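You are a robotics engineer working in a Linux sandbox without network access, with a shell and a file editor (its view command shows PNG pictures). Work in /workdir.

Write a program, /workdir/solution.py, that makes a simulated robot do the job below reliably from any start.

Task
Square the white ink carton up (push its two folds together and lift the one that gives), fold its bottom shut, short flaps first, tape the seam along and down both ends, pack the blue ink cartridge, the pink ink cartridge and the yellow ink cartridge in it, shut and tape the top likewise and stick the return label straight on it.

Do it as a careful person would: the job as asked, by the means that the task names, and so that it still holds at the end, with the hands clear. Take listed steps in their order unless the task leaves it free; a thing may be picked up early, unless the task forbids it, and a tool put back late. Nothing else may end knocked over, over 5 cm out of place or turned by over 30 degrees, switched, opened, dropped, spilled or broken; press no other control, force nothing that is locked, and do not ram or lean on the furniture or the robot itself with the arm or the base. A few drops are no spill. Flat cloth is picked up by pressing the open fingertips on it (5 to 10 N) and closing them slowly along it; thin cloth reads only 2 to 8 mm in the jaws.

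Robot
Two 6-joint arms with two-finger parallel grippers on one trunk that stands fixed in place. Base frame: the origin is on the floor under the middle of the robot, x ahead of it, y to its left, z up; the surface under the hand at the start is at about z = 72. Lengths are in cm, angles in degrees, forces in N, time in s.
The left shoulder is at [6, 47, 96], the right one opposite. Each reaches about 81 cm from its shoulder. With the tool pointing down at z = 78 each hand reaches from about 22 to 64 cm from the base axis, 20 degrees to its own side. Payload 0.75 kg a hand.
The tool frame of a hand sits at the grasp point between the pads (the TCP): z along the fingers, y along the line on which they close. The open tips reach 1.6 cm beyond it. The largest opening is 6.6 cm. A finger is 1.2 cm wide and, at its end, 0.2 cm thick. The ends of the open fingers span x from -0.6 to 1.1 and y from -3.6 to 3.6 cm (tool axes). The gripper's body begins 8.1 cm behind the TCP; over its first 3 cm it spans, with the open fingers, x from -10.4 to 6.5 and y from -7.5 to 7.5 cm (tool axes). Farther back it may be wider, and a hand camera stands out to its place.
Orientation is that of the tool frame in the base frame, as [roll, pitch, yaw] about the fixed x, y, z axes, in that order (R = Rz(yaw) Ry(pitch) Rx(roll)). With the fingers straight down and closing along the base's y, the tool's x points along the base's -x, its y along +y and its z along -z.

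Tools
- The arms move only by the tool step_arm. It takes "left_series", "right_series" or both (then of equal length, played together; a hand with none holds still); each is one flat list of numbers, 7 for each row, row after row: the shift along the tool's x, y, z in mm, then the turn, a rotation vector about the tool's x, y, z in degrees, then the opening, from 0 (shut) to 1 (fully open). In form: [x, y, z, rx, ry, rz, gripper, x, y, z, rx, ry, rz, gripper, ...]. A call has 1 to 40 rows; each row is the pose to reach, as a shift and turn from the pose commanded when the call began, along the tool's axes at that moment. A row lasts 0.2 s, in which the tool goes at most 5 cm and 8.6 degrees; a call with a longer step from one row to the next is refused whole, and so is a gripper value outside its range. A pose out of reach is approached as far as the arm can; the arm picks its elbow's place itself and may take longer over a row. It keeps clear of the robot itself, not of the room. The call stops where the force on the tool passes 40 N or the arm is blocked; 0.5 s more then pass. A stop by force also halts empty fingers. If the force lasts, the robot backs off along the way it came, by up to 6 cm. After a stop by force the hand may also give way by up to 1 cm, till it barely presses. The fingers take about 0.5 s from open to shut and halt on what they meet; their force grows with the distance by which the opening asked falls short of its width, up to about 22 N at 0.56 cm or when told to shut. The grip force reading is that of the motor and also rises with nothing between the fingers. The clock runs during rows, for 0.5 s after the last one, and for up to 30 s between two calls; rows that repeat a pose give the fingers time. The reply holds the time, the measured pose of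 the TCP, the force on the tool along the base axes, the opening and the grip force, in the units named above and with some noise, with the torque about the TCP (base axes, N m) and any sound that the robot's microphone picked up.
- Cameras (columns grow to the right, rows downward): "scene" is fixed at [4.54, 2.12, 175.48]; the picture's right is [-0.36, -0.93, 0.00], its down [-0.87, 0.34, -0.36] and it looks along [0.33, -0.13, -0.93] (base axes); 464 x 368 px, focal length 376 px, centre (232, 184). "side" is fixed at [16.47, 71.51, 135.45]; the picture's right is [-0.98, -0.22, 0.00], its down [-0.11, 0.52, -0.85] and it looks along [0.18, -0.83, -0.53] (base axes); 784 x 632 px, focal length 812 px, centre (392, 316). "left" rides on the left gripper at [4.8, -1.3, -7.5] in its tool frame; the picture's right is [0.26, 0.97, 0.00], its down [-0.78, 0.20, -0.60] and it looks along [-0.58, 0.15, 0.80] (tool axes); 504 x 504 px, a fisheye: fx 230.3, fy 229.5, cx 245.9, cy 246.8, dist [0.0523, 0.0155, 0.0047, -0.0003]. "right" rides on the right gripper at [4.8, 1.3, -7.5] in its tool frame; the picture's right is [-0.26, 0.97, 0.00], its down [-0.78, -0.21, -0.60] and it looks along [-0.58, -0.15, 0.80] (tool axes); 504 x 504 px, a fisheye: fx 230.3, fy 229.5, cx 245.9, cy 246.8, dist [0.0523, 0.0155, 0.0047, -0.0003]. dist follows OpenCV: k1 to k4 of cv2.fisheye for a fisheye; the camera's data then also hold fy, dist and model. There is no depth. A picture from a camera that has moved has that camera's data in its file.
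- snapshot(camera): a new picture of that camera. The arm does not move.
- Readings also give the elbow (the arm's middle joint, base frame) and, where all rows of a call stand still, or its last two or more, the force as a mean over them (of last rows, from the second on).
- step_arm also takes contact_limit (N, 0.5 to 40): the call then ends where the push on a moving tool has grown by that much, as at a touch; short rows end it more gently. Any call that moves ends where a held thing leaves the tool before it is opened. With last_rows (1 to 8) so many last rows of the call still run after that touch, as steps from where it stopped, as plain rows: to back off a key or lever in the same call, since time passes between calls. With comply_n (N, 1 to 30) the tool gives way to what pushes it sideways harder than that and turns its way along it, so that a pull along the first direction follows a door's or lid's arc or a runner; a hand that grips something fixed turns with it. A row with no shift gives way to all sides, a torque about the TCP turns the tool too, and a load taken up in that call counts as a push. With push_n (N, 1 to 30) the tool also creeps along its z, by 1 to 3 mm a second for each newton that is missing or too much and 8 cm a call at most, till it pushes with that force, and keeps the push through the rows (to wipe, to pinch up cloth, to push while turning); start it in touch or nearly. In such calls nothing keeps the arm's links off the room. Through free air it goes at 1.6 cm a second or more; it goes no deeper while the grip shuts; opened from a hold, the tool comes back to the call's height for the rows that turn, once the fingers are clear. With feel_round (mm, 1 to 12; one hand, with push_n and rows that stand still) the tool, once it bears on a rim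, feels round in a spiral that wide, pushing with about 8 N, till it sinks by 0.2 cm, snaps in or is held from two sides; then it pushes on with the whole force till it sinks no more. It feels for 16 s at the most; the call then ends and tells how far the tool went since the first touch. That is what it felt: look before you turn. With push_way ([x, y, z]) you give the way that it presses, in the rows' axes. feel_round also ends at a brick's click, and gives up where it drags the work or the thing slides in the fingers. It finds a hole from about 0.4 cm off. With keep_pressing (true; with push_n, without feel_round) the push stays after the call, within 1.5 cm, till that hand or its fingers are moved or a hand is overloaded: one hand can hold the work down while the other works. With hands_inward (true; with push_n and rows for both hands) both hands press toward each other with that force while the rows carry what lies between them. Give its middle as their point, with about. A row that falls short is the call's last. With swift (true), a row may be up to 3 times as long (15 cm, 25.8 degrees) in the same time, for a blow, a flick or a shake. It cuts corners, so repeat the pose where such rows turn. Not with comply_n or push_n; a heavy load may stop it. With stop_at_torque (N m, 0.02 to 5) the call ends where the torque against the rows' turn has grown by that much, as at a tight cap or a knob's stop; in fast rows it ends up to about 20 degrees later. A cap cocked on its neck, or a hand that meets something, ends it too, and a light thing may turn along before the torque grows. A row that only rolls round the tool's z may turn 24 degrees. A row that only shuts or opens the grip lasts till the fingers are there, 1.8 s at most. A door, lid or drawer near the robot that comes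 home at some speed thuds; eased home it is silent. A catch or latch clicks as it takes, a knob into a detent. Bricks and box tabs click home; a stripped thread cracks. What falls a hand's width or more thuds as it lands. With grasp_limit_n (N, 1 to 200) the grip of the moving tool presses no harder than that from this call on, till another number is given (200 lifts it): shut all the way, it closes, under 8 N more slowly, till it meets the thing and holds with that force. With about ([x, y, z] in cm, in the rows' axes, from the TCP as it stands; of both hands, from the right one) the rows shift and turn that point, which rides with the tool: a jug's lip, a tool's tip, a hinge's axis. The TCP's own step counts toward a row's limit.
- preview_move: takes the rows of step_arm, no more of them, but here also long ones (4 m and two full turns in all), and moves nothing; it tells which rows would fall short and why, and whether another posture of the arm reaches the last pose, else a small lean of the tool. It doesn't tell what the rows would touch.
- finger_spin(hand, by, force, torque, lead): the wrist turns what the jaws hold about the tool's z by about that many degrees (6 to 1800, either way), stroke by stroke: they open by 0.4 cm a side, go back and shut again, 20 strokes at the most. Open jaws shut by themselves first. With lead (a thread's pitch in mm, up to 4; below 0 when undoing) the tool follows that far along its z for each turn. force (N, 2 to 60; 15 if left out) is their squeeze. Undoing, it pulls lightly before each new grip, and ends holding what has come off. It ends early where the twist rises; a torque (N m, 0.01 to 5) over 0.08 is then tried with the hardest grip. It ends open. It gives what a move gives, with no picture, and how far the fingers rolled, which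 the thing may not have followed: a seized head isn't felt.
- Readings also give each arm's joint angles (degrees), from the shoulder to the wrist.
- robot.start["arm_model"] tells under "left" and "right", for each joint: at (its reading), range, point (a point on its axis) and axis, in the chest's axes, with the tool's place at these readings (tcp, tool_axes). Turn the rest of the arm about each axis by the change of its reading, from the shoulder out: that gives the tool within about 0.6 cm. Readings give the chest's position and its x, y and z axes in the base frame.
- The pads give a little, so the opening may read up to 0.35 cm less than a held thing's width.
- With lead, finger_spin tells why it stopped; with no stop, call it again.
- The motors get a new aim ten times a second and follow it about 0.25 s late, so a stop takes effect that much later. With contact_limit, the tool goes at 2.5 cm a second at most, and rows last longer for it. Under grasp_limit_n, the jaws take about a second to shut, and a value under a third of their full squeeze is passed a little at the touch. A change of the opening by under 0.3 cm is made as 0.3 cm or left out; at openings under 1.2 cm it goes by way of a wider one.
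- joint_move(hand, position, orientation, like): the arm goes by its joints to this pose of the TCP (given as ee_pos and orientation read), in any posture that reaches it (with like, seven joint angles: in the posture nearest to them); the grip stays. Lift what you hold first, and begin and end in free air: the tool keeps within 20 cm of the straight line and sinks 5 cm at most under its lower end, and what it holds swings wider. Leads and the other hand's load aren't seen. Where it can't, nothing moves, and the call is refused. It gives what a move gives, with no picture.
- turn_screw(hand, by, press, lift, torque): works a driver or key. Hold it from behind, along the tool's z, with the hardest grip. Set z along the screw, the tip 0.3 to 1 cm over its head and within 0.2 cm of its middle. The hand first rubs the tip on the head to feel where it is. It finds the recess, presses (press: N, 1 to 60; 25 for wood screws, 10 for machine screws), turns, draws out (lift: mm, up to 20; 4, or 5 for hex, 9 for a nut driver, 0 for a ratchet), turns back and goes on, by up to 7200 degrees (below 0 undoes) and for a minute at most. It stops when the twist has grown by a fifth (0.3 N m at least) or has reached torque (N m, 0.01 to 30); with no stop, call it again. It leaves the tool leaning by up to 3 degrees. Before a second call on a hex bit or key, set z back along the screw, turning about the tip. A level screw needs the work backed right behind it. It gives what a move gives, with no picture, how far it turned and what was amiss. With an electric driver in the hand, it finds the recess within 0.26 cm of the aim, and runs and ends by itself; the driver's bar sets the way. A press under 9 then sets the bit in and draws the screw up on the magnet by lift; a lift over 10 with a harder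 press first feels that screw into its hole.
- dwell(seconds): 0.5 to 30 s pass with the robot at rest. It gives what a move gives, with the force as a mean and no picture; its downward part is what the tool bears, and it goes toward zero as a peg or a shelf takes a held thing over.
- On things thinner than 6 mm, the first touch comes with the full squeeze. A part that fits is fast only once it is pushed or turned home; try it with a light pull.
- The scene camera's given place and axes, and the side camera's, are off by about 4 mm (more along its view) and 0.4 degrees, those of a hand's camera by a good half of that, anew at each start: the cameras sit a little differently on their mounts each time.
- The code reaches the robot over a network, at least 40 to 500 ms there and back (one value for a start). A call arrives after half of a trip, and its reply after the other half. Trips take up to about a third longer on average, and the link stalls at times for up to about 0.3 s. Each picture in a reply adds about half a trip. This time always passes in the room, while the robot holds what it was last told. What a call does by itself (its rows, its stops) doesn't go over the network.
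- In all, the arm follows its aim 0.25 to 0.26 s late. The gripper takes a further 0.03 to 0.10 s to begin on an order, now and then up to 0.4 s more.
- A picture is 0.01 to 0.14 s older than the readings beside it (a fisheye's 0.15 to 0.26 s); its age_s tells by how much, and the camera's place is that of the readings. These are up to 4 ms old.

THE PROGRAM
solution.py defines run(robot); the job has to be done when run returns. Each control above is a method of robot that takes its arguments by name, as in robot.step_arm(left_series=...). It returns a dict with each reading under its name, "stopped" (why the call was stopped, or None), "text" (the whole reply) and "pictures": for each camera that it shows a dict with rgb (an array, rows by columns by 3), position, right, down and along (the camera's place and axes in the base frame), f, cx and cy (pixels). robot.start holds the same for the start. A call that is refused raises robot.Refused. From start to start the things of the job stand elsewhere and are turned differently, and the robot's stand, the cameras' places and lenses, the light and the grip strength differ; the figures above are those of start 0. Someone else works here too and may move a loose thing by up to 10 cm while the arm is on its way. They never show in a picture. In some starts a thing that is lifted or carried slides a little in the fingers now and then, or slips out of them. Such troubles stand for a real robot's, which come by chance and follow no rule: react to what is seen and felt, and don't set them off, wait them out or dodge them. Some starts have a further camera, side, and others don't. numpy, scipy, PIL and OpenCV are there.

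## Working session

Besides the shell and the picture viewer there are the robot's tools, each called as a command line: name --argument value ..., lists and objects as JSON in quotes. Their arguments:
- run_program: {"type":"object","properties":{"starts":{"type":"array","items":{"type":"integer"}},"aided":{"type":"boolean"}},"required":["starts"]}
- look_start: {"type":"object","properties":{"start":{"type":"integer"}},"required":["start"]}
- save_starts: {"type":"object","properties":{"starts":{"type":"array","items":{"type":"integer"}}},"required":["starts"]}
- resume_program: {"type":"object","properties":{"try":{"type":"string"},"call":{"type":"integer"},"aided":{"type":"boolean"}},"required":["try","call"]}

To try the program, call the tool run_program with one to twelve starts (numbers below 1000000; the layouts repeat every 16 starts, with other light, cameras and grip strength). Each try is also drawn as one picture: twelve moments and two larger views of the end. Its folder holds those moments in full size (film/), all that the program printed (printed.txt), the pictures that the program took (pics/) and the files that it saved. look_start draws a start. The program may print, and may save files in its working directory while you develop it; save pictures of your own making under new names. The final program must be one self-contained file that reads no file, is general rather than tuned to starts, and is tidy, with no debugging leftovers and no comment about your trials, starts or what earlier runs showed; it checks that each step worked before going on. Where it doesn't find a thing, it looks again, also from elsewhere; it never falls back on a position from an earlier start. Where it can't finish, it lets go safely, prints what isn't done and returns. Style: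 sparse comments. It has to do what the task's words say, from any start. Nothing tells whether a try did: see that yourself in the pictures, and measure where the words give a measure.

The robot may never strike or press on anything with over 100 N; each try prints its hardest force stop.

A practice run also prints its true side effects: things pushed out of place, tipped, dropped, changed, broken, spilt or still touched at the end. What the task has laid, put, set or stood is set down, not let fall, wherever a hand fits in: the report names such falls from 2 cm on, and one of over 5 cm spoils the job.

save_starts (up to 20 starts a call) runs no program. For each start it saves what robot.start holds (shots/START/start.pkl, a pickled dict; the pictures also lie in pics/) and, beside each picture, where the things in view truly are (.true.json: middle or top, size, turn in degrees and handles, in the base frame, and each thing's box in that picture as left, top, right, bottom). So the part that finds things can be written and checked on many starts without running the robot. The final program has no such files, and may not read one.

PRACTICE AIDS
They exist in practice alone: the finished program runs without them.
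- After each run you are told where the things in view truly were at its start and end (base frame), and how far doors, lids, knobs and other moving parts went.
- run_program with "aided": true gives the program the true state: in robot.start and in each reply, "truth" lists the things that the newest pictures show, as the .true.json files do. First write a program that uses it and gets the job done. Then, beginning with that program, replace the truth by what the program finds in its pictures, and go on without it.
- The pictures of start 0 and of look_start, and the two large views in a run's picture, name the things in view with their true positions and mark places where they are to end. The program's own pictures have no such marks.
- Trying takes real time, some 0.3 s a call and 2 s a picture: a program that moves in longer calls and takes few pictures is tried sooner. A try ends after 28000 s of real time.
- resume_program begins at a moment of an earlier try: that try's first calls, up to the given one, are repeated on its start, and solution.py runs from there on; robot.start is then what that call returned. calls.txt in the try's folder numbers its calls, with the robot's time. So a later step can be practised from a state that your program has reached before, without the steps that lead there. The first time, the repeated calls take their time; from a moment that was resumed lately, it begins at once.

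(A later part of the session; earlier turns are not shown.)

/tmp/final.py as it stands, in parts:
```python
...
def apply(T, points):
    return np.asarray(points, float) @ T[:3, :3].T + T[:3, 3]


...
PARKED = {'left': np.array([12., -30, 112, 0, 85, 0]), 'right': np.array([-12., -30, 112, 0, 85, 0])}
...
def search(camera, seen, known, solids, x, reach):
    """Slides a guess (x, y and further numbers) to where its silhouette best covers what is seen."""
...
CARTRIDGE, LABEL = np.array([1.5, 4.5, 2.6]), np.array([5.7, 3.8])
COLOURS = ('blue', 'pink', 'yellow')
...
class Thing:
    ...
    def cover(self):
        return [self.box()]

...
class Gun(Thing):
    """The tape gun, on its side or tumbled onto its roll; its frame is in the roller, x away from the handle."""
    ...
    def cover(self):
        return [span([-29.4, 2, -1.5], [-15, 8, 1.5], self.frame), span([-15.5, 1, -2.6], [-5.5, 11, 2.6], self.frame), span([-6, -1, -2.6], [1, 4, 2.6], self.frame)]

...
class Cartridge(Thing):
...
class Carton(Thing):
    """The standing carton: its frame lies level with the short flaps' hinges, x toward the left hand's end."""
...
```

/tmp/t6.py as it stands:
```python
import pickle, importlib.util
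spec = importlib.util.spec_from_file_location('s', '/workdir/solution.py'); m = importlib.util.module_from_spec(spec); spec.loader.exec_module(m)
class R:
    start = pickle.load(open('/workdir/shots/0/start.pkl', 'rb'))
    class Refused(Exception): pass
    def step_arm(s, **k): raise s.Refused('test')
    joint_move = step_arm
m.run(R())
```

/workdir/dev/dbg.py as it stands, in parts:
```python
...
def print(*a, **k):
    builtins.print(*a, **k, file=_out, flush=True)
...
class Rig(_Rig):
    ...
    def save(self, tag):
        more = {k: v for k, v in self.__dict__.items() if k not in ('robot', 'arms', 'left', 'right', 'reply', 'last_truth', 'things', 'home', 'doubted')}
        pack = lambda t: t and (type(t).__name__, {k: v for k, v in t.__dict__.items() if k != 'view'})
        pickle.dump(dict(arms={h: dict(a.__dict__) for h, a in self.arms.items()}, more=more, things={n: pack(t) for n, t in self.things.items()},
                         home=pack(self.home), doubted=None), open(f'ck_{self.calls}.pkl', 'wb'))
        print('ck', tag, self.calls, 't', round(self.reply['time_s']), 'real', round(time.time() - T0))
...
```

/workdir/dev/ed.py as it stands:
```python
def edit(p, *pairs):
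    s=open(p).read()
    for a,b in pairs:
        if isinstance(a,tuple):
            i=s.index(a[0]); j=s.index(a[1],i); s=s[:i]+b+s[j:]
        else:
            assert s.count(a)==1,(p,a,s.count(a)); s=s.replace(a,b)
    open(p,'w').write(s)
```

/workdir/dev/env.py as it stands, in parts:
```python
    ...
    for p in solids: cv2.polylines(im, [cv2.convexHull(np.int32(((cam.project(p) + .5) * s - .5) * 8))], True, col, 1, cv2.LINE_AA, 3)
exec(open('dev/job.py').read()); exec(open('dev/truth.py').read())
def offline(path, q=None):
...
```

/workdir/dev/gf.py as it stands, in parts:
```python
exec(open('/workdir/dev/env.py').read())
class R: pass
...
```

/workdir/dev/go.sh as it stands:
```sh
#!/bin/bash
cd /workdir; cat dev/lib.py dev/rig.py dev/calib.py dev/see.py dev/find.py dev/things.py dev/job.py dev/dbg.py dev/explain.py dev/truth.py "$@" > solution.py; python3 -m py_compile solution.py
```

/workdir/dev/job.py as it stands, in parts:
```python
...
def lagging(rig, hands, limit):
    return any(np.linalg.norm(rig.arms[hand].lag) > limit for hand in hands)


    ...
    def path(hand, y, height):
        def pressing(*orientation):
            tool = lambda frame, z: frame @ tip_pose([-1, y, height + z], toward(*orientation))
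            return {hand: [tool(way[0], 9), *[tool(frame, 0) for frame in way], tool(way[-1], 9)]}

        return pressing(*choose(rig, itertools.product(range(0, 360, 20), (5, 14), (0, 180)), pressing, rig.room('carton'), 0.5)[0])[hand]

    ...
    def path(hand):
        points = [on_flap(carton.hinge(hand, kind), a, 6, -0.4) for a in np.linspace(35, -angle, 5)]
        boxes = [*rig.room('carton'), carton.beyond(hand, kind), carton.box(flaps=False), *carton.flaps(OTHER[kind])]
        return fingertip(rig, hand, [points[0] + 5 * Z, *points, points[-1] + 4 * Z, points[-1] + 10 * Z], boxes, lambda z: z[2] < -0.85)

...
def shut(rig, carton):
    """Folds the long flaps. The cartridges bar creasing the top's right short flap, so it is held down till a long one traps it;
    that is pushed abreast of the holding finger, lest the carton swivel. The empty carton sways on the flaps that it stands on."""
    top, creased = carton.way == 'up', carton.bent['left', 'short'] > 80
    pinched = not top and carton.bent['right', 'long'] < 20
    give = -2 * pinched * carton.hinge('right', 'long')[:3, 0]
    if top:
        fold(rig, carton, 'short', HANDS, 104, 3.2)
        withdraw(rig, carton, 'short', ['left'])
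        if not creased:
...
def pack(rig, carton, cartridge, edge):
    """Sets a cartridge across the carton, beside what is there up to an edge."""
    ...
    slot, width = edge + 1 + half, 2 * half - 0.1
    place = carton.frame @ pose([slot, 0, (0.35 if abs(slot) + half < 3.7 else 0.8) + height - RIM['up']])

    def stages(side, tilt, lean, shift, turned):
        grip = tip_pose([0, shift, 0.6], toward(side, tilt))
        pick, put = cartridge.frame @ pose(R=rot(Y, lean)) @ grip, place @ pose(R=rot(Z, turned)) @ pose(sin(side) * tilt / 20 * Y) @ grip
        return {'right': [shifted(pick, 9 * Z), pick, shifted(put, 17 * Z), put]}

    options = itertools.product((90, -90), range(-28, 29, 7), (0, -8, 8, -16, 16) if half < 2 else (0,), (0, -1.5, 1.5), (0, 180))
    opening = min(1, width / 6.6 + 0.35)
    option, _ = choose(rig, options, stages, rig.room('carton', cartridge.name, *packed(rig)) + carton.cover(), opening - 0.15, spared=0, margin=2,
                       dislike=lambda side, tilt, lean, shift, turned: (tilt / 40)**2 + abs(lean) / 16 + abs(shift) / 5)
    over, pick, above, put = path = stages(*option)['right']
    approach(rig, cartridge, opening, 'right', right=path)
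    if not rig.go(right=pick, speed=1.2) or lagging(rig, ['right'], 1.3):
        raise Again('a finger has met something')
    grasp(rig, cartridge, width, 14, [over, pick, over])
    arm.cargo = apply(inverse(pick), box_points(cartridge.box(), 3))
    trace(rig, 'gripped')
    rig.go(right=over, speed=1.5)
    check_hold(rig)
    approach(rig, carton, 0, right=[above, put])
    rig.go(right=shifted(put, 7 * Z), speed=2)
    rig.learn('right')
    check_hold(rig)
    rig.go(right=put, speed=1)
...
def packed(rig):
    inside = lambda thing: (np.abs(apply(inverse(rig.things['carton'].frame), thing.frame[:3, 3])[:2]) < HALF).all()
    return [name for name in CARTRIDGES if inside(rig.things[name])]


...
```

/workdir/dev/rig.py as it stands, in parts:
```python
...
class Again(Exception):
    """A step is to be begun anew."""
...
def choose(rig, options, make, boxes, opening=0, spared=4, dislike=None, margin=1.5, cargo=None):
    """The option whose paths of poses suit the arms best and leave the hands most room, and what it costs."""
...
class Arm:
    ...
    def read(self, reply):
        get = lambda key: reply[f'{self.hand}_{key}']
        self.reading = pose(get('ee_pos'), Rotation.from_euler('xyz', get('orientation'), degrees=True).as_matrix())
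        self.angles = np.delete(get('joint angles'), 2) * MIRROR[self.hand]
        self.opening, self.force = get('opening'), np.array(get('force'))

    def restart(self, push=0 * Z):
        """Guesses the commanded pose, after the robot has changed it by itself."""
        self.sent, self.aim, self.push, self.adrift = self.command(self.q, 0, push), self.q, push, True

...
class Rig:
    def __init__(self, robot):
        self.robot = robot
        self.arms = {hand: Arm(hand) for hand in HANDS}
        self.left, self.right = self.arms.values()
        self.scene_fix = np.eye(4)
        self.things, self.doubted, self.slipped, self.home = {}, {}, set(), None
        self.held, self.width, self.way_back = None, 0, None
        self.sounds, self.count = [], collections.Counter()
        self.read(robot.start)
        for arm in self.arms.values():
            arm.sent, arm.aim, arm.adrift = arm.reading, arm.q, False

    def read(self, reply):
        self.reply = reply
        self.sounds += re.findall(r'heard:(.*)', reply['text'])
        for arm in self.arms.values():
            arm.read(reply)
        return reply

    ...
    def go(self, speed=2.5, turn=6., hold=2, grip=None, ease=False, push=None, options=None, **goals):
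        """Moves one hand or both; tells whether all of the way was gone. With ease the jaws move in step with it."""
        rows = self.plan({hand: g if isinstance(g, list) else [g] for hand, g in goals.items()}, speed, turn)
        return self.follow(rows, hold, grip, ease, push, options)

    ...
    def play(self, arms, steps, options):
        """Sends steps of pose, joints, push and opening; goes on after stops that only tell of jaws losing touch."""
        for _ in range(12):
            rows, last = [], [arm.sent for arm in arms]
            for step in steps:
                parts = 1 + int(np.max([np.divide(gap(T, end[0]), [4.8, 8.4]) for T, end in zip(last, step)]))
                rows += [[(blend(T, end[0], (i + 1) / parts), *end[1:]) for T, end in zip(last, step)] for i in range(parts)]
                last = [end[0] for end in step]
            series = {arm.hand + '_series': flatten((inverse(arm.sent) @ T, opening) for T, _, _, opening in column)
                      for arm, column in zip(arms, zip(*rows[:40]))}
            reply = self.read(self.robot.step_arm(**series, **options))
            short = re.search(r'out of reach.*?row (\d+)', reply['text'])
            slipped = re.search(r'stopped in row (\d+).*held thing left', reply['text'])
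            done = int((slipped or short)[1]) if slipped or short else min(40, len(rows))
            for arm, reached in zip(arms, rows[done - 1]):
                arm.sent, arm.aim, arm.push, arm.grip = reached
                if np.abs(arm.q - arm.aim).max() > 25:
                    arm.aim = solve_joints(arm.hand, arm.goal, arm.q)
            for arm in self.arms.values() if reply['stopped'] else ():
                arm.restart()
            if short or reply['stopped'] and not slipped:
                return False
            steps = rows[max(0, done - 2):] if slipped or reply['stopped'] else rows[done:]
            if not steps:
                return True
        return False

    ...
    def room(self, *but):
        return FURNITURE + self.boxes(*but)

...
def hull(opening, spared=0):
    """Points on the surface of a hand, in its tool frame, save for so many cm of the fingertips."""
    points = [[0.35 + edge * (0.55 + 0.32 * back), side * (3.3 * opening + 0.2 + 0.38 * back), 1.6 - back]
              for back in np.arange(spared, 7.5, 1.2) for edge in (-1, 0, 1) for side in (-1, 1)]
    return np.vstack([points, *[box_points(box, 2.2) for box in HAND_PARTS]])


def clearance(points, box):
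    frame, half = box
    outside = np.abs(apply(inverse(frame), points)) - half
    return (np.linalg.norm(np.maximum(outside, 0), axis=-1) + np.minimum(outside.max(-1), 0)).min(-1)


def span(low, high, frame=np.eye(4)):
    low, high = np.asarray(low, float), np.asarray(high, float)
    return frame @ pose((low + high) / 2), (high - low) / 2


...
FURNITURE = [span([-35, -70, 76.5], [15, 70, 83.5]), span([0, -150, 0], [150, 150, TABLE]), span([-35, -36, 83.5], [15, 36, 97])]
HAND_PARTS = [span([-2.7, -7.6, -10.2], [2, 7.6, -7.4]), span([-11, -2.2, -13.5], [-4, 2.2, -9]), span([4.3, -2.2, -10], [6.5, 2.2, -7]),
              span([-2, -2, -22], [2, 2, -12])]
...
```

```bash
cd /workdir; python3 - <<'EOF'
import sys; sys.path.insert(0,'dev')
from ed import edit
edit('dev/rig.py',
("""            for arm in self.arms.values() if reply['stopped'] else ():
                arm.restart()
""","""            for arm in self.arms.values():
                if reply['stopped'] or f'{arm.hand} hand out of reach' in reply['text']:
                    arm.restart(0 * Z if reply['stopped'] else arm.push)
"""),
("""HAND_PARTS = [""","""GUARDED = span([-35, -70, 76.5], [17, 70, 83.5])  # the robot keeps its hands out of this
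HAND_PARTS = ["""))
edit('dev/job.py',
("""(0, -8, 8, -16, 16) if half < 2 else (0,), (0, -1.5, 1.5), (0, 180))
    opening = min(1, width / 6.6 + 0.35)
    option, _ = choose(rig, options, stages, rig.room('carton', cartridge.name, *packed(rig)) + carton.cover(), opening - 0.15, spared=0, margin=2,
                       dislike=lambda side, tilt, lean, shift, turned: (tilt / 40)**2 + abs(lean) / 16 + abs(shift) / 5)
""","""(0, -8, 8, -16, 16, -24, 24)[:7 if half < 2 else 3], (0, -1.5, 1.5), (0, 180))
    opening = min(1, width / 6.6 + 0.35)
    boxes = [GUARDED, *rig.room('carton', cartridge.name, *packed(rig)), *carton.cover()]
    dislike = lambda side, tilt, lean, shift, turned: (tilt / 40)**2 + abs(lean) / 16 + abs(shift) / 5 + rig.count[cartridge.name, lean] / 2
    option, _ = choose(rig, options, stages, boxes, opening - 0.15, spared=0, margin=2, dislike=dislike)
"""),
("""    if not rig.go(right=pick, speed=1.2) or lagging(rig, ['right'], 1.3):
        raise Again('a finger has met something')
""","""    if not rig.go(right=pick, speed=1.2) or lagging(rig, ['right'], 1.3):
        rig.count[cartridge.name, option[2]] += 1
        raise Again('the hand does not get down to the cartridge')
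"""))
EOF
cat > /tmp/m9.py <<'EOF'
exec(open('/workdir/dev/env.py').read())
rig = offline('092_start48/ck_%d.pkl' % int(re.search(r'ck after 4 (\d+)', open('runs/092_start48/out.txt').read())[1]))
for a in rig.arms.values(): a.aim = PARKED[a.hand]; a.angles = a.aim - a.offset
rig.things['gun'] = Gun(56.6, -49.8, 8)
carton = rig.things['carton'] = Carton('up', 38.4, -4.5, 127, 90, -45, -38, -45, -38)
def swing(grip=None, **g):
    T = g['right'][1]
    print('   room to x=17.5: %.1f' % clearance(apply(T, hull(grip['right'])), span([-35, -70, 76.5], [17.5, 70, 83.5])))
    raise Stop
rig.swing = swing
for place in ([20.5, -25, 3], [21.8, -25, 3], [21.8, -35, 20], [23, -25, 3], [24.3, -34, 3], [24.3, -28, 45], [24.3, -28, 90], [26, -30, 3]):
  for c, n in zip(COLOURS, (place, [31, -34, -2], [40.7, -32, 86])): rig.things[c + ' cartridge'] = Cartridge(c, CARTRIDGE, *n)
  print(place); t = time.time()
  try: pack(rig, carton, rig.things['blue cartridge'], -8.5)
  except Stop: print('   %.1f s' % (time.time() - t))
EOF
cd /workdir; python3 /tmp/m9.py 2>&1 | cut -c1-200
```

```text
[20.5, -25, 3]
  choose pack [ 90.    0.   16.   -1.5 180. ] 3.9 | r strain 0.4 11@3 0.4 15@3 0.2
   room to x=17.5: -0.1
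   0.3 s
[21.8, -25, 3]
  choose pack [ 90.    0.    8.   -1.5 180. ] 3.4 | r strain 0.4 chest@0 0.5 11@3 0.4 15@3 0.2
   room to x=17.5: -0.2
   0.3 s
[21.8, -35, 20]
  choose pack [ 90.    0.    8.   -1.5 180. ] 3.7 | r strain 0.6 chest@0 0.5 11@3 0.4 15@3 0.2
   room to x=17.5: -0.3
   0.2 s
[23, -25, 3]
  choose pack [ 90.    0.    0.   -1.5 180. ] 3.1 | r strain 0.4 chest@0 0.3 11@3 0.4 15@3 0.2
   room to x=17.5: -0.1
   0.3 s
[24.3, -34, 3]
  choose pack [-90.    0.    0.    1.5   0. ] 3.1 | r strain 0.6 11@3 0.4 15@3 0.2
   room to x=17.5: 0.7
   0.2 s
[24.3, -28, 45]
  choose pack [ 90.    0.    0.   -1.5 180. ] 2.9 | r strain 0.4 11@3 0.4 15@3 0.2
   room to x=17.5: 0.8
   0.3 s
[24.3, -28, 90]
  choose pack [-90.    0.    0.    1.5   0. ] 3.2 | r strain 0.4 0@1 0.3 11@3 0.4 15@3 0.2
   room to x=17.5: 0.3
   0.3 s
[26, -30, 3]
  choose pack [ 90.    0.    0.   -1.5 180. ] 2.9 | r strain 0.4 pink cartridge@1 0.4 11@3 0.4 15@3 0.2
   room to x=17.5: 1.1
   0.3 s
```

```bash
cd /workdir; sed -i 's/GUARDED = span(\[-35, -70, 76.5\], \[17, 70, 83.5\])/GUARDED = span([-35, -70, 76.5], [18.2, 70, 83.5])/' dev/rig.py; python3 /tmp/m9.py 2>&1 | cut -c1-200
```

```text
[20.5, -25, 3]
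  choose pack [ 90.    0.   24.   -1.5 180. ] 4.4 | r strain 0.4 0@1 0.5 11@3 0.4 15@3 0.2
   room to x=17.5: 0.8
   0.3 s
[21.8, -25, 3]
  choose pack [ 90.    0.   16.   -1.5 180. ] 3.9 | r strain 0.4 11@3 0.4 15@3 0.2
   room to x=17.5: 1.1
   0.3 s
[21.8, -35, 20]
  choose pack [ 90.    0.   16.   -1.5 180. ] 3.9 | r strain 0.4 0@1 0.6 11@3 0.4 15@3 0.2
   room to x=17.5: 0.9
   0.3 s
[23, -25, 3]
  choose pack [ 90.    0.    8.   -1.5 180. ] 3.4 | r strain 0.4 11@3 0.4 15@3 0.2
   room to x=17.5: 1.0
   0.3 s
[24.3, -34, 3]
  choose pack [-90.    0.    0.    1.5   0. ] 3.1 | r strain 0.6 11@3 0.4 15@3 0.2
   room to x=17.5: 0.7
   0.2 s
[24.3, -28, 45]
  choose pack [ 90.    0.    0.   -1.5 180. ] 2.9 | r strain 0.4 11@3 0.4 15@3 0.2
   room to x=17.5: 0.8
   0.3 s
[24.3, -28, 90]
  choose pack [-90.    0.    0.    1.5   0. ] 3.2 | r strain 0.4 0@1 0.3 11@3 0.4 15@3 0.2
   room to x=17.5: 0.3
   0.3 s
[26, -30, 3]
  choose pack [ 90.    0.    0.   -1.5 180. ] 2.9 | r strain 0.4 pink cartridge@1 0.4 11@3 0.4 15@3 0.2
   room to x=17.5: 1.1
   0.3 s
```

```bash
cd /workdir; ls runs/093_start100 runs/093_start100/film; python3 -c "
from PIL import Image
print(Image.open('runs/093_start100/film.png').size, Image.open('runs/093_start100/film/'+__import__('os').listdir('runs/093_start100/film')[0]).size)"; sed -n 622,768p dev/job.py | cut -c1-220
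```

```text
runs/093_start100:
calls.txt
film
film.png
pics
printed.txt
solution.py

runs/093_start100/film:
00_0s.png
01_102s.png
02_303s.png
03_468s.png
04_679s.png
05_845s.png
06_932s.png
07_1031s.png
08_1124s.png
09_1161s.png
10_1419s.png
11_1430s.png
(1280, 1000) (640, 400)

def topple(rig, gun):
    """Tips a gun that has fallen onto its roll back onto its side; the finger rises, lest the gun slide."""
    hub, way = apply(gun.frame, [-10.5, 6, 0]), -gun.frame[:3, 2]
    points = [hub + far * way + up * Z for far, up in ((-7, 11), (-4.8, 1), (-3.3, 1), (2.5, 6), (1, 13))]
    path = fingertip(rig, 'right', points, rig.room('gun'), lambda z: z[2] < -0.7 and z @ way > 0.45)
    approach(rig, gun, 0, right=path)
    rig.go(right=path[1:], speed=1)


class Seam:
    """Leads the gun's roller: x along the seam from the right end, z above the shut flaps."""

    def __init__(self, rig, frame):
        self.rig, self.frame, self.fit, self.stuck, self.torn = rig, frame, HANGING_GUN, False, False
        self.look()

    def look(self):
        arm = self.rig.right
        check_hold(self.rig)
        self.hold, self.fit = see_held_gun(self.rig, self.fit)
        arm.point, arm.load_at, arm.cargo = self.hold[:3, 3], apply(self.hold, [-12, 5, 0]), apply(self.hold, box_points(GUN_BODY, 3))
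        self.at, goal = (apply(inverse(self.frame) @ tool, arm.point) for tool in (arm.at, arm.goal))
        self.lag = goal - self.at
        if self.fit[5] < -0.3 and not self.stuck:
            raise Again('the gun has slid toward the fingertips')

    def pose(self, place, lean):
        return self.frame @ pose(place, rot(Y, lean) @ np.column_stack([-Z, -X, Y])) @ inverse(self.hold)

    def fly(self, way, speed):
        self.rig.go(right=[self.pose(self.lag.clip(-2, 2) + [x, 0, z], lean) for x, z, lean in way], push={'right': 0 * Z}, speed=speed, hold=2)
        self.look()
        seam_report(self, way[-1], 0 * Z)

    def hover(self, x, z, lean, via=()):
        """Goes through the air, with a look after the places on the way."""
        for way in [via][:len(via)] + 3 * [[(x, z, lean)]]:
            self.fly(way, 0.8)
            if np.linalg.norm((self.at - [x, 0, z]) * [1, 1, 0.7]) < 0.5:
                break

    def leave(self, lean):
        """Draws the gun off, up and back along the seam."""
        x, _, z = self.at
        out = x + 2 * np.sign(x) * (z < 0)
        self.fly([(out, z + 1.5, lean), (out, 6, lean), *[(x, 7, 1.2 * x + 10) for x in (4, -6, -14) if x < out - 4]], 1.5)

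    def roll(self, x, z, lean, way, force, wait=0):
        """Goes one step, pressing one way, with the gun as it now sits in the jaws; tells whether tape was heard to run."""
        goal, self.stuck = np.where(way, self.at, [x, self.at[1] - np.clip(self.at[1], -0.8, 0.8), z]), True
        self.rig.press(self.rig.right, self.pose(goal, lean), self.frame[:3, :3] @ way, force, wait)
        self.look()
        seam_report(self, (x, z, lean), force * way)
        return self.rig.heard('rip') > 0

    def lay(self, places, way, least, round_edge=False, sag=0.):
        """Lands at the first place and rolls through the others; where no tape is heard to run, it goes back and presses harder.
        Round an edge the tape has to run as the roller lands, if it was not drawn out before."""
        places, heard = np.array(places), 0
        for force in np.linspace(least, 5.5, 4):
            round_edge &= not self.rig.heard('rip')
            for step, k in enumerate(range(heard + 1, len(places))):
                if self.roll(*places[k] + sag * Y * (force == least and not step), way, force, wait=0 if step else 16):
                    heard = k
                self.torn |= self.rig.heard('snap') > 0 and way[0] <= 0 and self.at[2] > -4.5
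                if np.abs(places[k] - places[heard])[:2].max() > 3.2 or round_edge and not heard:
                    break
            else:
                return
            off = -way[[0, 2, 1]]
            self.hover(*places[heard] + 0.7 * off, via=[np.r_[self.at[::2], places[k, 2]] + 1.2 * off])
        self.leave(places[heard, 2])
        raise Again('the tape does not run')


def tape(rig, carton, gun):
    """The left hand holds the flaps down, first astride the seam and then beside it, while the right one runs the gun."""
    top, end = shifted(carton.frame, 0.52 * Z), HALF[0] + CARD / 2 + ROLLER
    astride = lambda z: top @ tip_pose([5, min(z / 6, 0.7), z], toward(180, 40))
    beside = lambda z: top @ tip_pose([4, -5.6, z], toward(123, 40, -90))
    along = [(x, ROLLER, np.interp(x, [-7, 10], [5, 28])) for x in (-10.2, -9.2, -6.8, -4, -1.2, 1.6, 4.4, 7.2, 10)]
    near, far = [(-end, z, -28) for z in (-5.7, -4.2, -3, -1.2)], [(end, z, 61) for z in (-1, -1.6, -4.2, -6.2)]

    def hold_down(place):
        if not rig.left.push.any():
            rig.go(left=place(0.2), push={'left': -14 * Z}, hold=1)

    approach(rig, carton, 1, left=[astride(9), astride(0)])
    rig.go(left=[astride(4), astride(0.2)], speed=1, hold=1)
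    hold_down(astride)
    trace(rig, 'held', 'side scene')
    seen = carton.at([*carton.numbers[:4], *[90] * 4]).found(rig, View(rig.picture('scene')))
    if seen and apart(seen, carton):
        raise Again('the carton has slid from under the hand')
    take_gun(rig, gun)
    rig.save('gun')
    seam = Seam(rig, top @ pose(-0.45 * Y))
    rig.swing(right=[seam.pose([x, 0, z], lean) for x, z, lean in ((-end - 2.5, 5, -15), near[0], along[4], far[-1])], speed=2.5)
    rig.learn('right')
    rig.heard('snap')
    seam.look()
    seam.hover(-end - 0.7, *near[0][1:])
    hold_down(astride)
    seam.lay(near, X, 2.8)
    seam.frame = top @ pose(np.clip(seam.at[0] + end, -0.8, 0.8) * X)
    trace(rig, 'leg', 'side scene')
    seam.hover(along[0][0], 2.1, 5, via=[(-end - 0.7, -1, -28), (-end - 0.4, 2.2, -15)])
    seam.lay(along[:4], -Z, 4, round_edge=True)
    carton.bend(short=90, long=90)
    rig.go(left=astride(4), push={'left': 0 * Z}, hold=0)
    rig.go(left=[beside(3), beside(0.2)], grip={'left': 0}, ease=True, speed=1.5, hold=1)
    hold_down(beside)
    rig.save('beside')
    seam.lay(along[3:], -Z, 4)
    seam.hover(end + 0.7, -0.7, 61, via=[(10.4, 2.2, 34), (end + 0.7, 1.2, 61)])
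    seam.lay(far, -X, 3.3, round_edge=True, sag=0.9)
    trace(rig, 'leg', 'side scene')
    for lean in (50, 42, 34, 26):
        seam.roll(*seam.at[::2], lean, -X, 2.8)
        if rig.heard('snap'):
            break
    rig.count['strips', carton.way] += not seam.torn
    seam.leave(42)
    rig.go(left=beside(9), push={'left': 0 * Z}, hold=1)
    trace(rig, 'taped', 'side scene')
    put_back(rig)


def bare(carton, view, length, ys):
    """How much of a stretch of the shut carton's seam shows no tape."""
    places = apply(carton.frame, np.dstack(np.meshgrid(np.arange(-length, length + 1), ys, 0.52)))
    return view.camera.sample(places, view.pale).mean()


def taped(carton, view):
    return bare(carton, view, 10, [-0.8, 0.8]) < 0.3


def seal(rig):
    carton = find(rig, rig.things['carton'])
    print('  bare', bare(carton, carton.view, 10, [-0.8, 0.8]))  #D
    done, gun = rig.count['strips', carton.way] and taped(carton, carton.view), rig.things['gun']
    if done and 'gun' not in rig.slipped:
        return True
    gun = gun if gun.view is carton.view else find(rig, gun)
    if gun.tumbled:
```

```bash
cd /workdir; python3 - <<'EOF'
from PIL import Image
ims=[Image.open(f'runs/093_start{s}/film.png') for s in (100,104,105,109,111,108)]
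W=Image.new('RGB',(1280,1200))
for k,im in enumerate(ims):
    W.paste(im.crop((0,600,1280,1000)).resize((640,200)),(0,0)) if False else None
W=Image.new('RGB',(1280,1200))
for k,im in enumerate(ims[1:4]):
    W.paste(im.crop((0,600,1280,1000)),(0,400*k))
W.save('/tmp/a.png')
EOF
```

```text
(no output)
```

View /tmp/a.png

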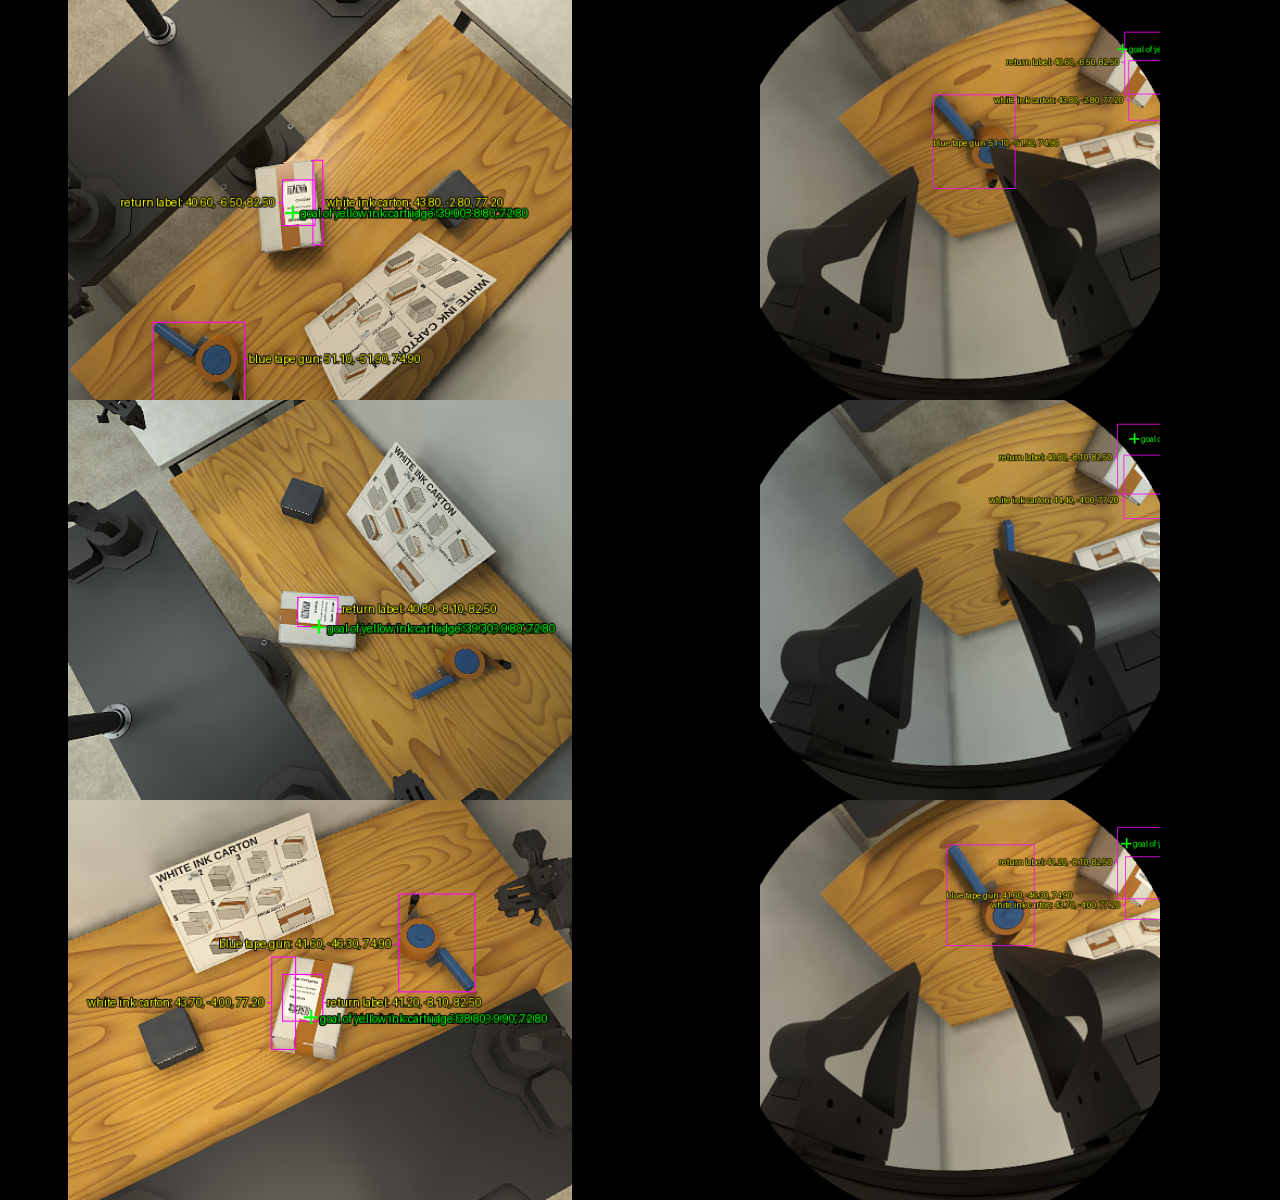

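```bash
cd /workdir; sed -n 306,494p dev/job.py | cut -c1-230; sed -n 766,842p dev/job.py | cut -c1-230
```

```text
    rig.things['carton'] = carton.at([*place[:2], carton.yaw + option[1] * turn])


def fingertip(rig, hand, points, boxes, allowed, spared=2.4):
    """Poses that lead shut fingertips along some points."""
    shifts = np.array([pose(point) for point in points])

    def along(*orientation):
        return {hand: shifts @ tip_pose([0, 0, 0], toward(*orientation))}

    option, _ = choose(rig, [o for o in ORIENTATIONS if allowed(toward(*o)[:, 2])], along, boxes, spared=spared,
                       dislike=lambda azimuth, tilt, roll: tilt / 200)
    return list(along(*option)[hand])


def splay(rig, carton, kind):
    """Bends a pair of flaps outward to make room for the hand."""
    angle = {'long': 75, 'short': 90}[kind]

    def path(hand):
        points = [on_flap(carton.hinge(hand, kind), a, 6, -0.4) for a in np.linspace(35, -angle, 5)]
        boxes = [*rig.room('carton'), carton.beyond(hand, kind), carton.box(flaps=False), *carton.flaps(OTHER[kind])]
        return fingertip(rig, hand, [points[0] + 5 * Z, *points, points[-1] + 4 * Z, points[-1] + 10 * Z], boxes, lambda z: z[2] < -0.85)

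    paths = both(path)
    approach(rig, carton, 0, **paths)
    rig.go(**both(lambda hand: paths[hand][1:-2]), speed=1.2)
    rig.wait(6)
    rig.go(**both(lambda hand: paths[hand][-2:]), speed=1.5)
    carton.bend(**{kind: -0.5 * angle})
    trace(rig, 'splayed')


def pinch(rig, carton, kind, hands):
    """Holds the empty carton by upright flaps, lest it slide; held at both ends it is square."""

    def path(hand):
        def stages(along, lean, roll):
            return {hand: [carton.hinge(hand, kind) @ tip_pose([0, along, FLAP + z], toward(90, lean, roll)) for z in (2.5, -3)]}

        option, _ = choose(rig, itertools.product((0, -2, 2), range(-32, 33, 8), (0, 180)), stages,
                           [*rig.room('carton'), *carton.flaps(OTHER[kind]), carton.beyond(hand, kind)], 0.8,
                           dislike=lambda along, lean, roll: abs(along) / 10 + abs(lean) / 80)
        return stages(*option)[hand]

    paths = {hand: path(hand) for hand in hands}
    approach(rig, carton, 0.8, **paths)
    rig.go(**{hand: paths[hand][1] for hand in hands}, speed=1.2, hold=1)
    rig.jaws(**{hand: 0 for hand in hands})
    trace(rig, 'pinched')


def let_go(rig, hand):
    rig.jaws(**{hand: 0.5}, wait=2)
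    rig.go(**{hand: shifted(rig.arms[hand].goal, 5 * Z)}, hold=0)


def fold(rig, carton, kind, hands, angle, along=0., give=0 * Z):
    """Pushes flaps over with the fingertips, which stay on them. Where the carton gives way, the other hand follows it."""
    follower = {hand: shifted(rig.arms[hand].goal, give) for hand in HANDS if hand not in hands}

    def path(hand):
        hinge, start = carton.hinge(hand, kind), min(0, carton.bent[hand, kind])
        arc = zip(np.linspace(start - 10, angle, 6), np.linspace(6, 5 + 0.6 * (kind == 'long'), 6), (0, 0.4, 0.8, 1, 1, 1))
        points = [on_flap(hinge, a, r, along=along if hand == 'left' else -along) + part * give for a, r, part in ((start - 30, 11, 0), (start - 25, 8, 0), *arc)]
        boxes = [*rig.room('carton'), *([carton.box(flaps=False)] if kind == 'long' else carton.walls() + carton.flaps('long'))]
        boxes += hand_boxes(follower[OTHER[hand]]) if follower else [carton.beyond(hand, kind)]
        return fingertip(rig, hand, points, boxes, lambda z: z @ hinge[:3, 0] < (0.47 if start < -20 else 0.2) * z[2])

    paths = {hand: path(hand) for hand in hands}
    rig.swing(**paths, grip={hand: 0 for hand in hands})
    rig.learn(*hands)
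    if len(hands) > 1:
        confirm(rig, carton)
    rig.go(**{hand: paths[hand][1:5] for hand in hands}, speed=1.2, hold=0)
    trace(rig, 'half', '')
    rig.go(**{hand: paths[hand][5:] for hand in hands}, **(follower if give.any() else {}), speed=1.2)
    trace(rig, 'folded', 'side scene')
    carton.bent.update({(hand, kind): 50 for hand in hands})
    if kind == 'long' and lagging(rig, hands, 3.5):
        carton.bend(short=55, long=15)
        raise Again('a long flap is caught on a short one')


def withdraw(rig, carton, kind, hands):
    """Lets folded flaps come up gently."""
    path = lambda hand: [tip_pose(on_flap(carton.hinge(hand, kind), a, r), rig.arms[hand].goal[:3, :3]) for a, r in ((60, 6), (35, 7.5), (20, 11))]
    rig.go(**{hand: path(hand) for hand in hands}, push={hand: 0 * Z for hand in hands}, speed=1.5, hold=0)


def crease(rig, carton, hand):
    """Pinches a folded short flap against its wall, so that it stays down; gives the hand's way out, and to the wall's outside."""
    hinge = carton.hinge(hand, 'short')

    def stages(azimuth, tilt, along):
        places = ((0.6, 9, 10), (0.4, 3.6, 4), (1.7, 0.3, 0), (1.7, -2.7, 0), (0.5, -2.7, 0), (2.2, -0.6, 0), (2.2, 2.5, 0), (1.5, 9.5, 10),
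                  (-1.3, 2.5, 0), (-1.3, -2, 0))
        return {hand: [hinge @ tip_pose([-inside, along, z], toward(azimuth, tilt + more)) for inside, z, more in places]}

    options = itertools.product([side + turn for side in (90, -90) for turn in (-20, -10, 0, 10, 20)], (0, 8, 16), (-2, -1, 0, 1, 2))
    option, _ = choose(rig, options, stages, [*rig.room('carton'), *carton.flaps('long'), *hand_boxes(rig.arms[OTHER[hand]].goal)], 1,
                       dislike=lambda azimuth, tilt, along: abs(abs(azimuth) - 90) / 100 + abs(along) / 20)
    *down, shut, loose, free, clear, over, behind = stages(*option)[hand]
    rig.swing(**{hand: [*down, shut]}, grip={hand: 1})
    rig.learn(hand)
    rig.go(**{hand: down[1:]}, speed=1.2, push={hand: -4 * Z}, hold=1)
    trace(rig, 'astride', '')
    if lagging(rig, [hand], 1.9):
        raise Again('a finger has met the rim')
    rig.go(**{hand: shut}, speed=0.3, grip={hand: 0.26}, ease=True)
    trace(rig, 'creased', 'side scene')
    rig.wait(5.5)
    rig.go(**{hand: loose}, speed=0.5, grip={hand: 1}, ease=True, push={hand: 0 * Z}, hold=1)
    carton.bent[hand, 'short'] = 95
    return [free, clear], [free, over, behind]


def shut_short(rig, carton):
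    """Folds and creases the bottom's short flaps in turn, while the other hand backs the carton."""
    upright = [hand for hand in HANDS if carton.bent[hand, 'short'] < 20]
    if 'right' not in upright:
        hand = min(HANDS, key=lambda hand: carton.bent[hand, 'short'])
        rig.go(**{hand: crease(rig, carton, hand)[0]}, hold=0)
        return
    pinch(rig, carton, 'short', upright)
    if 'left' in upright:
        let_go(rig, 'left')
    fold(rig, carton, 'short', ['left'], 102)
    withdraw(rig, carton, 'short', ['left'])
    away, behind = crease(rig, carton, 'left')
    rig.go(left=behind[0], hold=0)
    rig.go(left=behind[1], grip={'left': 0}, hold=1)
    rig.go(left=behind[2], speed=1.2, hold=0)
    trace(rig, 'backed', 'scene')
    let_go(rig, 'right')
    fold(rig, carton, 'short', ['right'], 102)
    withdraw(rig, carton, 'short', ['right'])
    rig.go(right=crease(rig, carton, 'right')[0], left=[behind[1], away[1]], hold=0)
    trace(rig, 'sprung')


def shut(rig, carton):
    """Folds the long flaps. The cartridges bar creasing the top's right short flap, so it is held down till a long one traps it;
    that is pushed abreast of the holding finger, lest the carton swivel. The empty carton sways on the flaps that it stands on."""
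    top, creased = carton.way == 'up', carton.bent['left', 'short'] > 80
    pinched = not top and carton.bent['right', 'long'] < 20
    give = -2 * pinched * carton.hinge('right', 'long')[:3, 0]
    if top:
        fold(rig, carton, 'short', HANDS, 104, 3.2)
        withdraw(rig, carton, 'short', ['left'])
        if not creased:
            rig.go(left=crease(rig, carton, 'left')[0], hold=0)
        carton.bent['left', 'short'] = 95
        rig.save('creased')
    if pinched:
        pinch(rig, carton, 'long', ['right'])
    fold(rig, carton, 'long', ['left'], 92, -3.5 * top)
    rig.go(left=rig.left.goal, push={'left': -15 * Z}, hold=1)
    trace(rig, 'pressed')
    if rig.left.lag[2] > 1:
        carton.bent['left', 'long'] = -15
        raise Again('the carton has slid from under the finger')
    if pinched:
        rig.jaws(right=0.5, wait=2)
    rig.go(right=shifted(rig.right.goal, (99 - rig.right.tip[2]).clip(0, 10) * Z), hold=0)
    fold(rig, carton, 'long', ['right'], 95, give=give)
    rig.wait(6.5)
    rig.things['carton'] = carton = carton.at(carton.middle + give[:2])
    withdraw(rig, carton, 'long', HANDS)
    carton.bend(short=88, long=52)
    trace(rig, 'shut', 'side scene')


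def close(rig):
    expected = rig.things['carton']
    carton = find(rig, expected)
    swivelled = carton.way == 'up' and expected.bent['right', 'long'] > 35 and abs(carton.yaw - expected.yaw) > 15
    if swivelled:
        carton = find(rig, carton.at([*expected.middle, carton.yaw, 90, 95, -12, 60, -38]))
    short, long = ([carton.bent[hand, kind] for hand in HANDS] for kind in KINDS)
    if min(short + long) > 35:
        return True
    if carton.way == 'down' and max(short + long) < 20 and not squared(carton):
        return overbend(rig, carton)
    if astray(carton, FOLDING, 1.3 if max(long) < 20 else 2.5):
        return (carry if carton.way == 'down' and max(long) < 20 else steer)(rig, carton, FOLDING)
    rig.things['carton'] = carton = carton.at([*carton.numbers[:3], 90])
    return shut(rig, carton) if min(short) > 80 or max(long) > 35 or carton.way == 'up' else shut_short(rig, carton)

        return True
    gun = gun if gun.view is carton.view else find(rig, gun)
    if gun.tumbled:
        return topple(rig, gun)
    if done:
        take_gun(rig, gun)
        return put_back(rig)
    return steer(rig, carton) if astray(carton) else tape(rig, carton, gun)


HANGING = 10.3


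def stick(rig, carton, label):
    """Peels the label off by its free end, lands the other end first and lays it down from there."""
    place = carton.frame @ placed(0, -2.8, 0.52, 180)

    def picking(roll, dip):
        pinch = label.frame @ tip_pose([1.1 - LABEL[0], 0, 0], toward(0, 90 - dip, roll))
        raised = shifted(pinch, label.frame[:3, :3] @ [-3, 0, 9])
        return {'left': [shifted(pinch, -4 * label.frame[:3, 0]), pinch, pinch @ pose(-2 * Z), raised, shifted(raised, 7 * Z),
                         laying(roll, 38, 7), laying(roll, 7)]}

    def laying(roll, angle, above=0.):
        return place @ tip_pose([LABEL[0] - HANGING * cos(angle), 0, HANGING * sin(angle) + above], toward(0, 65, roll))

    (roll, dip), _ = choose(rig, itertools.product((90, -90), (15, 20, 25, 30, 35)), picking, rig.room('label', 'carton'), 0.4,
                            dislike=lambda roll, dip: abs(dip - 22) / 50)
    path = picking(roll, dip)['left']
    approach(rig, label, 0.45, left=path)
    rig.go(left=path[1], speed=1, hold=1)
    rig.jaws(left=0)
    trace(rig, 'pinched', 'side scene')
    rig.go(left=path[2:5], speed=1, hold=0)
    rig.go(left=path[5], speed=2, hold=0)
    rig.go(left=laying(roll, 38, 2), speed=1)
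    rig.learn('left')
    trace(rig, 'over', 'side scene')
    rig.go(left=[laying(roll, 38, -0.6), *[laying(roll, angle) for angle in (28, 20, 12)]], speed=0.5, hold=1)
    trace(rig, 'laid', 'side scene')

    def pressing(tilt, turn):
        return {'right': [place @ tip_pose([x, 0, z], toward(180, tilt, turn)) for x, z in ((5, 6), (5, 0), (-5, 0))]}

    option, _ = choose(rig, itertools.product((10, 20, 30, 40), (0, 180)), pressing, rig.room('carton'), 0.6)
    over = lambda x, z: place @ tip_pose([x, 0, z], toward(180, *option))

    def dab(x):
        rig.go(right=[over(x, 1.2), over(x, 0)], push={'right': 0 * Z}, speed=0.8, hold=0)
        rig.go(right=over(x, 0), push={'right': -6 * Z}, hold=1)

    rig.swing(right=pressing(*option)['right'], grip={'right': 0.65})
    rig.learn('right')
    for x in (5, 3.5, 2, 0.5):
        dab(x)
        if x > 1:
            rig.go(right=over(x, 1.2), push={'right': 0 * Z}, hold=0)
    rig.go(left=laying(roll, 7), speed=0.6, hold=0)
    rig.jaws(left=0.25)
    rig.go(left=shifted(laying(roll, 7), place[:3, :3] @ [-3, 0, 0.8]), speed=0.5, hold=0)
    rig.go(left=shifted(laying(roll, 7), place[:3, :3] @ [-10, 0, 7]), speed=1.5, hold=0)
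    trace(rig, 'let go', 'side scene')
    for x in (0.5, -1, -2.4, -3.8, -5.1):
        if x < 0:
            dab(x)
        rig.go(right=over(x, 1.2), push={'right': 0 * Z}, hold=0)
    rig.go(right=over(-5, 9), hold=0)
    trace(rig, 'labelled', 'side scene')


def label_it(rig):
    carton, label = find(rig, rig.things['carton']), rig.things['label']
    print('  bare', bare(carton, carton.view, 4, [-1, 0]))  #D
    if bare(carton, carton.view, 4, [-1, 0]) > 0.7 and label.view is not carton.view:
        return True
    return steer(rig, carton) if astray(carton, slack=2) else stick(rig, carton, label if label.view is carton.view else find(rig, label))
```

```bash
cd /workdir; python3 dev/final.py; python3 /tmp/t6.py 2>&1 | tail -5 | cut -c1-200; python3 /tmp/t5.py 2>&1 | grep -c "^=="; for f in job rig things; do cp dev/$f.py dev/${f}_098.py; done; cp solution.py dev/final_098.py; grep -n "GUARDED" solution.py | cut -c1-200; sed -n '/^def overbend/,/^def squared/p' solution.py
```

```text
unused: ['_']
undefined: ['why'] unused imports set()
2021 lines; longest 166 ; prints: 2 ; comments: 7
Stopped, since test. Not done: find the things; square the carton up; fold its bottom shut; tape its bottom; turn it over; pack the cartridges; fold its top shut; tape its top; stick the label on.
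2
515:GUARDED = span([-35, -70, 76.5], [18.2, 70, 83.5])  # the robot keeps its hands out of this
1691:    boxes = [GUARDED, *rig.room('carton', cartridge.name, *packed(rig)), *carton.cover()]
def overbend(rig, carton):
    """Pushes two upright edges toward each other, past square, so that the walls spring back to square."""
    diagonal, sharp = 1 if carton.skew < 100 else -1, carton.skew < 62
    angle = 55 if diagonal < 0 else 138 + 4 * (carton.skew > 70)
    skews = [*np.linspace(max(carton.skew, 50), angle, 5), (angle + 90) / 2, 90 - 4 * diagonal]
    skews[0] = carton.skew

    def reach(skew):
        """A sharp edge jams if it gets deep into the jaws, so they stay narrow until it has widened."""
        half = half_corner(diagonal, skew)
        return 0.45 / sin(half) if sharp and skew <= skews[1] else np.interp(half, [27, 47, 62], [1.4, 1.9, 3.3])

    line = placed(*carton.frame[:3, 3], carton.yaw + diagonal_heading(diagonal, carton.skew))
    end = placed(*SPOT + [-1, 1], line[2, 3], np.clip(heading(line[:3, 0]) % 360, 68, 116))

    def stages(tilt, slant):
        def grips(skew, part, back=0):
            frame = blend(line, end, min(1, part / 4)) @ pose(R=rot(Z, -diagonal_heading(diagonal, skew)))
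            return corner_grips(frame, diagonal, skew, 4.5, tilt, slant, back=back, reach=reach(skew))

        return series([grips(carton.skew, 0, 6), *map(grips, skews, range(7), [0.3 * sharp] + [0] * 6), grips(skews[-1], 7, 5)])

    option, cost = choose(rig, itertools.product((45, 55, 65, 75), range(-30, 31, 10)), stages, rig.room('carton'), 0.8,
                          dislike=lambda tilt, slant: abs(slant) / 20 + (tilt < 50))
    if cost > 6:
        return carry(rig, carton, [*SPOT, 95 - diagonal_heading(diagonal, carton.skew)])
    path = stages(*option)
    opening = lambda skew, more=0.: both(lambda hand: min(1, corner_opening(diagonal, skew, reach(skew)) + more))
    approach(rig, carton, opening(carton.skew, 0.4)['left'], **path)
    rig.go(**both(lambda hand: path[hand][1]), speed=1, hold=1)
    rig.learn(*HANDS)
    rig.jaws(**opening(carton.skew, 0.03 * (not sharp)), wait=1)
    for k, skew in enumerate(skews[1:], 2):
        went = rig.go(**both(lambda hand: path[hand][k]), grip=opening(skew), ease=True, speed=0.6, turn=3, hold=18 * (k == 5))
        if not went or lagging(rig, HANDS, 3.5):
            break
    rig.jaws(left=1, right=1, wait=1)
    rig.go(**both(lambda hand: path[hand][-1]), hold=0)
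    rig.things['carton'] = carton.at([*end[:2, 3], heading(end[:3, 0]) - diagonal_heading(diagonal), 90])


def squared(carton):
```

```bash
cd /workdir; python3 /tmp/t5.py 2>&1 | tail -12 | cut -c1-200; grep -n "def dry" -A28 dev/env.py | cut -c1-200
```

```text
== stand 0.4s 123 rows [42. -6. 90. 45.  0.  0.  0.  0.]
  choose overbend [65  0] 1.1
  cross left
Traceback (most recent call last):
  File "/tmp/t5.py", line 17, in <module>
    T('overbend', overbend, C()); rig.swing(**PARKED)
    ~^^^^^^^^^^^^^^^^^^^^^^^^^^^
  File "/tmp/t5.py", line 12, in T
    f(rig, *a); print('==', name, '%.1fs' % (time.time() - t), rig.rows - r, 'rows', rig.things['carton'].numbers.round())
    ~^^^^^^^^^
  File "<string>", line 185, in overbend
AttributeError: 'Rig' object has no attribute 'reply'
67:def dry(rig, step, *a):
68-    """Runs a step's planning only."""
69-    def stop(*a, **k): raise Stop
70-    rig.swing = stop
71-    try: step(rig, *a)
72-    except Stop: pass
73-def perfect(rig, hold=None):
74-    """Lets the arms follow at once and the looks agree, for planning whole steps."""
75-    def follow(rows, hold=2, grip=None, ease=False, push=None, options=None):
76-        for h, q in rows[-1].items():
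77-            a = rig.arms[h]
78-            Q = np.array([r[h] for r in rows])
79-            if overrun(Q).any(): print('  !! limits', h, Q.min(0), Q.max(0))
80-            a.aim, a.angles = q, q - a.offset
81-            a.reading = chain(h, a.angles)[0]
82-            a.grip = (grip or {}).get(h, a.grip)
83-        rig.rows += len(rows) + 2 * hold
84-        return True
85-    def cross(arm, q):
86-        print('  cross', arm.hand); follow([{arm.hand: q}])
87-    def press(arm, goal, way, force, still):
88-        follow([{arm.hand: solve_joints(arm.hand, goal, arm.q)}])
89-    rig.press = press
90-    rig.follow, rig.cross, rig.wait, rig.save, rig.rows = follow, cross, lambda s: None, lambda t: None, 0
91-    g = globals()
92-    g['confirm'] = g['trace'] = g['check_hold'] = g['seam_report'] = lambda *a, **k: None
93-    follow([dict(PARKED)])
94-    return rig
```

```bash
cd /workdir; sed -i "/print('   jaws', rig.left.opening/d" dev/job.py; python3 - <<'EOF'
import sys; sys.path.insert(0,'dev')
from ed import edit
edit('dev/job.py',("""    skews = [*np.linspace(max(carton.skew, 50), angle, 5), (angle + 90) / 2, 90 - 4 * diagonal]
    skews[0] = carton.skew
""","""    skews = [carton.skew, *np.linspace(max(carton.skew, 50), angle, 5)[1:], (angle + 90) / 2, 90 - 4 * diagonal]
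"""))
EOF
python3 /tmp/t5.py 2>&1 | grep -c "^=="; python3 dev/final.py; python3 /tmp/t6.py 2>&1 | tail -1 | cut -c1-100; for f in job rig things; do cp dev/$f.py dev/${f}_098.py; done; cp solution.py dev/final_098.py
```

```text
20
unused: ['_']
undefined: ['why'] unused imports set()
2020 lines; longest 166 ; prints: 2 ; comments: 7
Stopped, since test. Not done: find the things; square the carton up; fold its bottom shut; tape its
```

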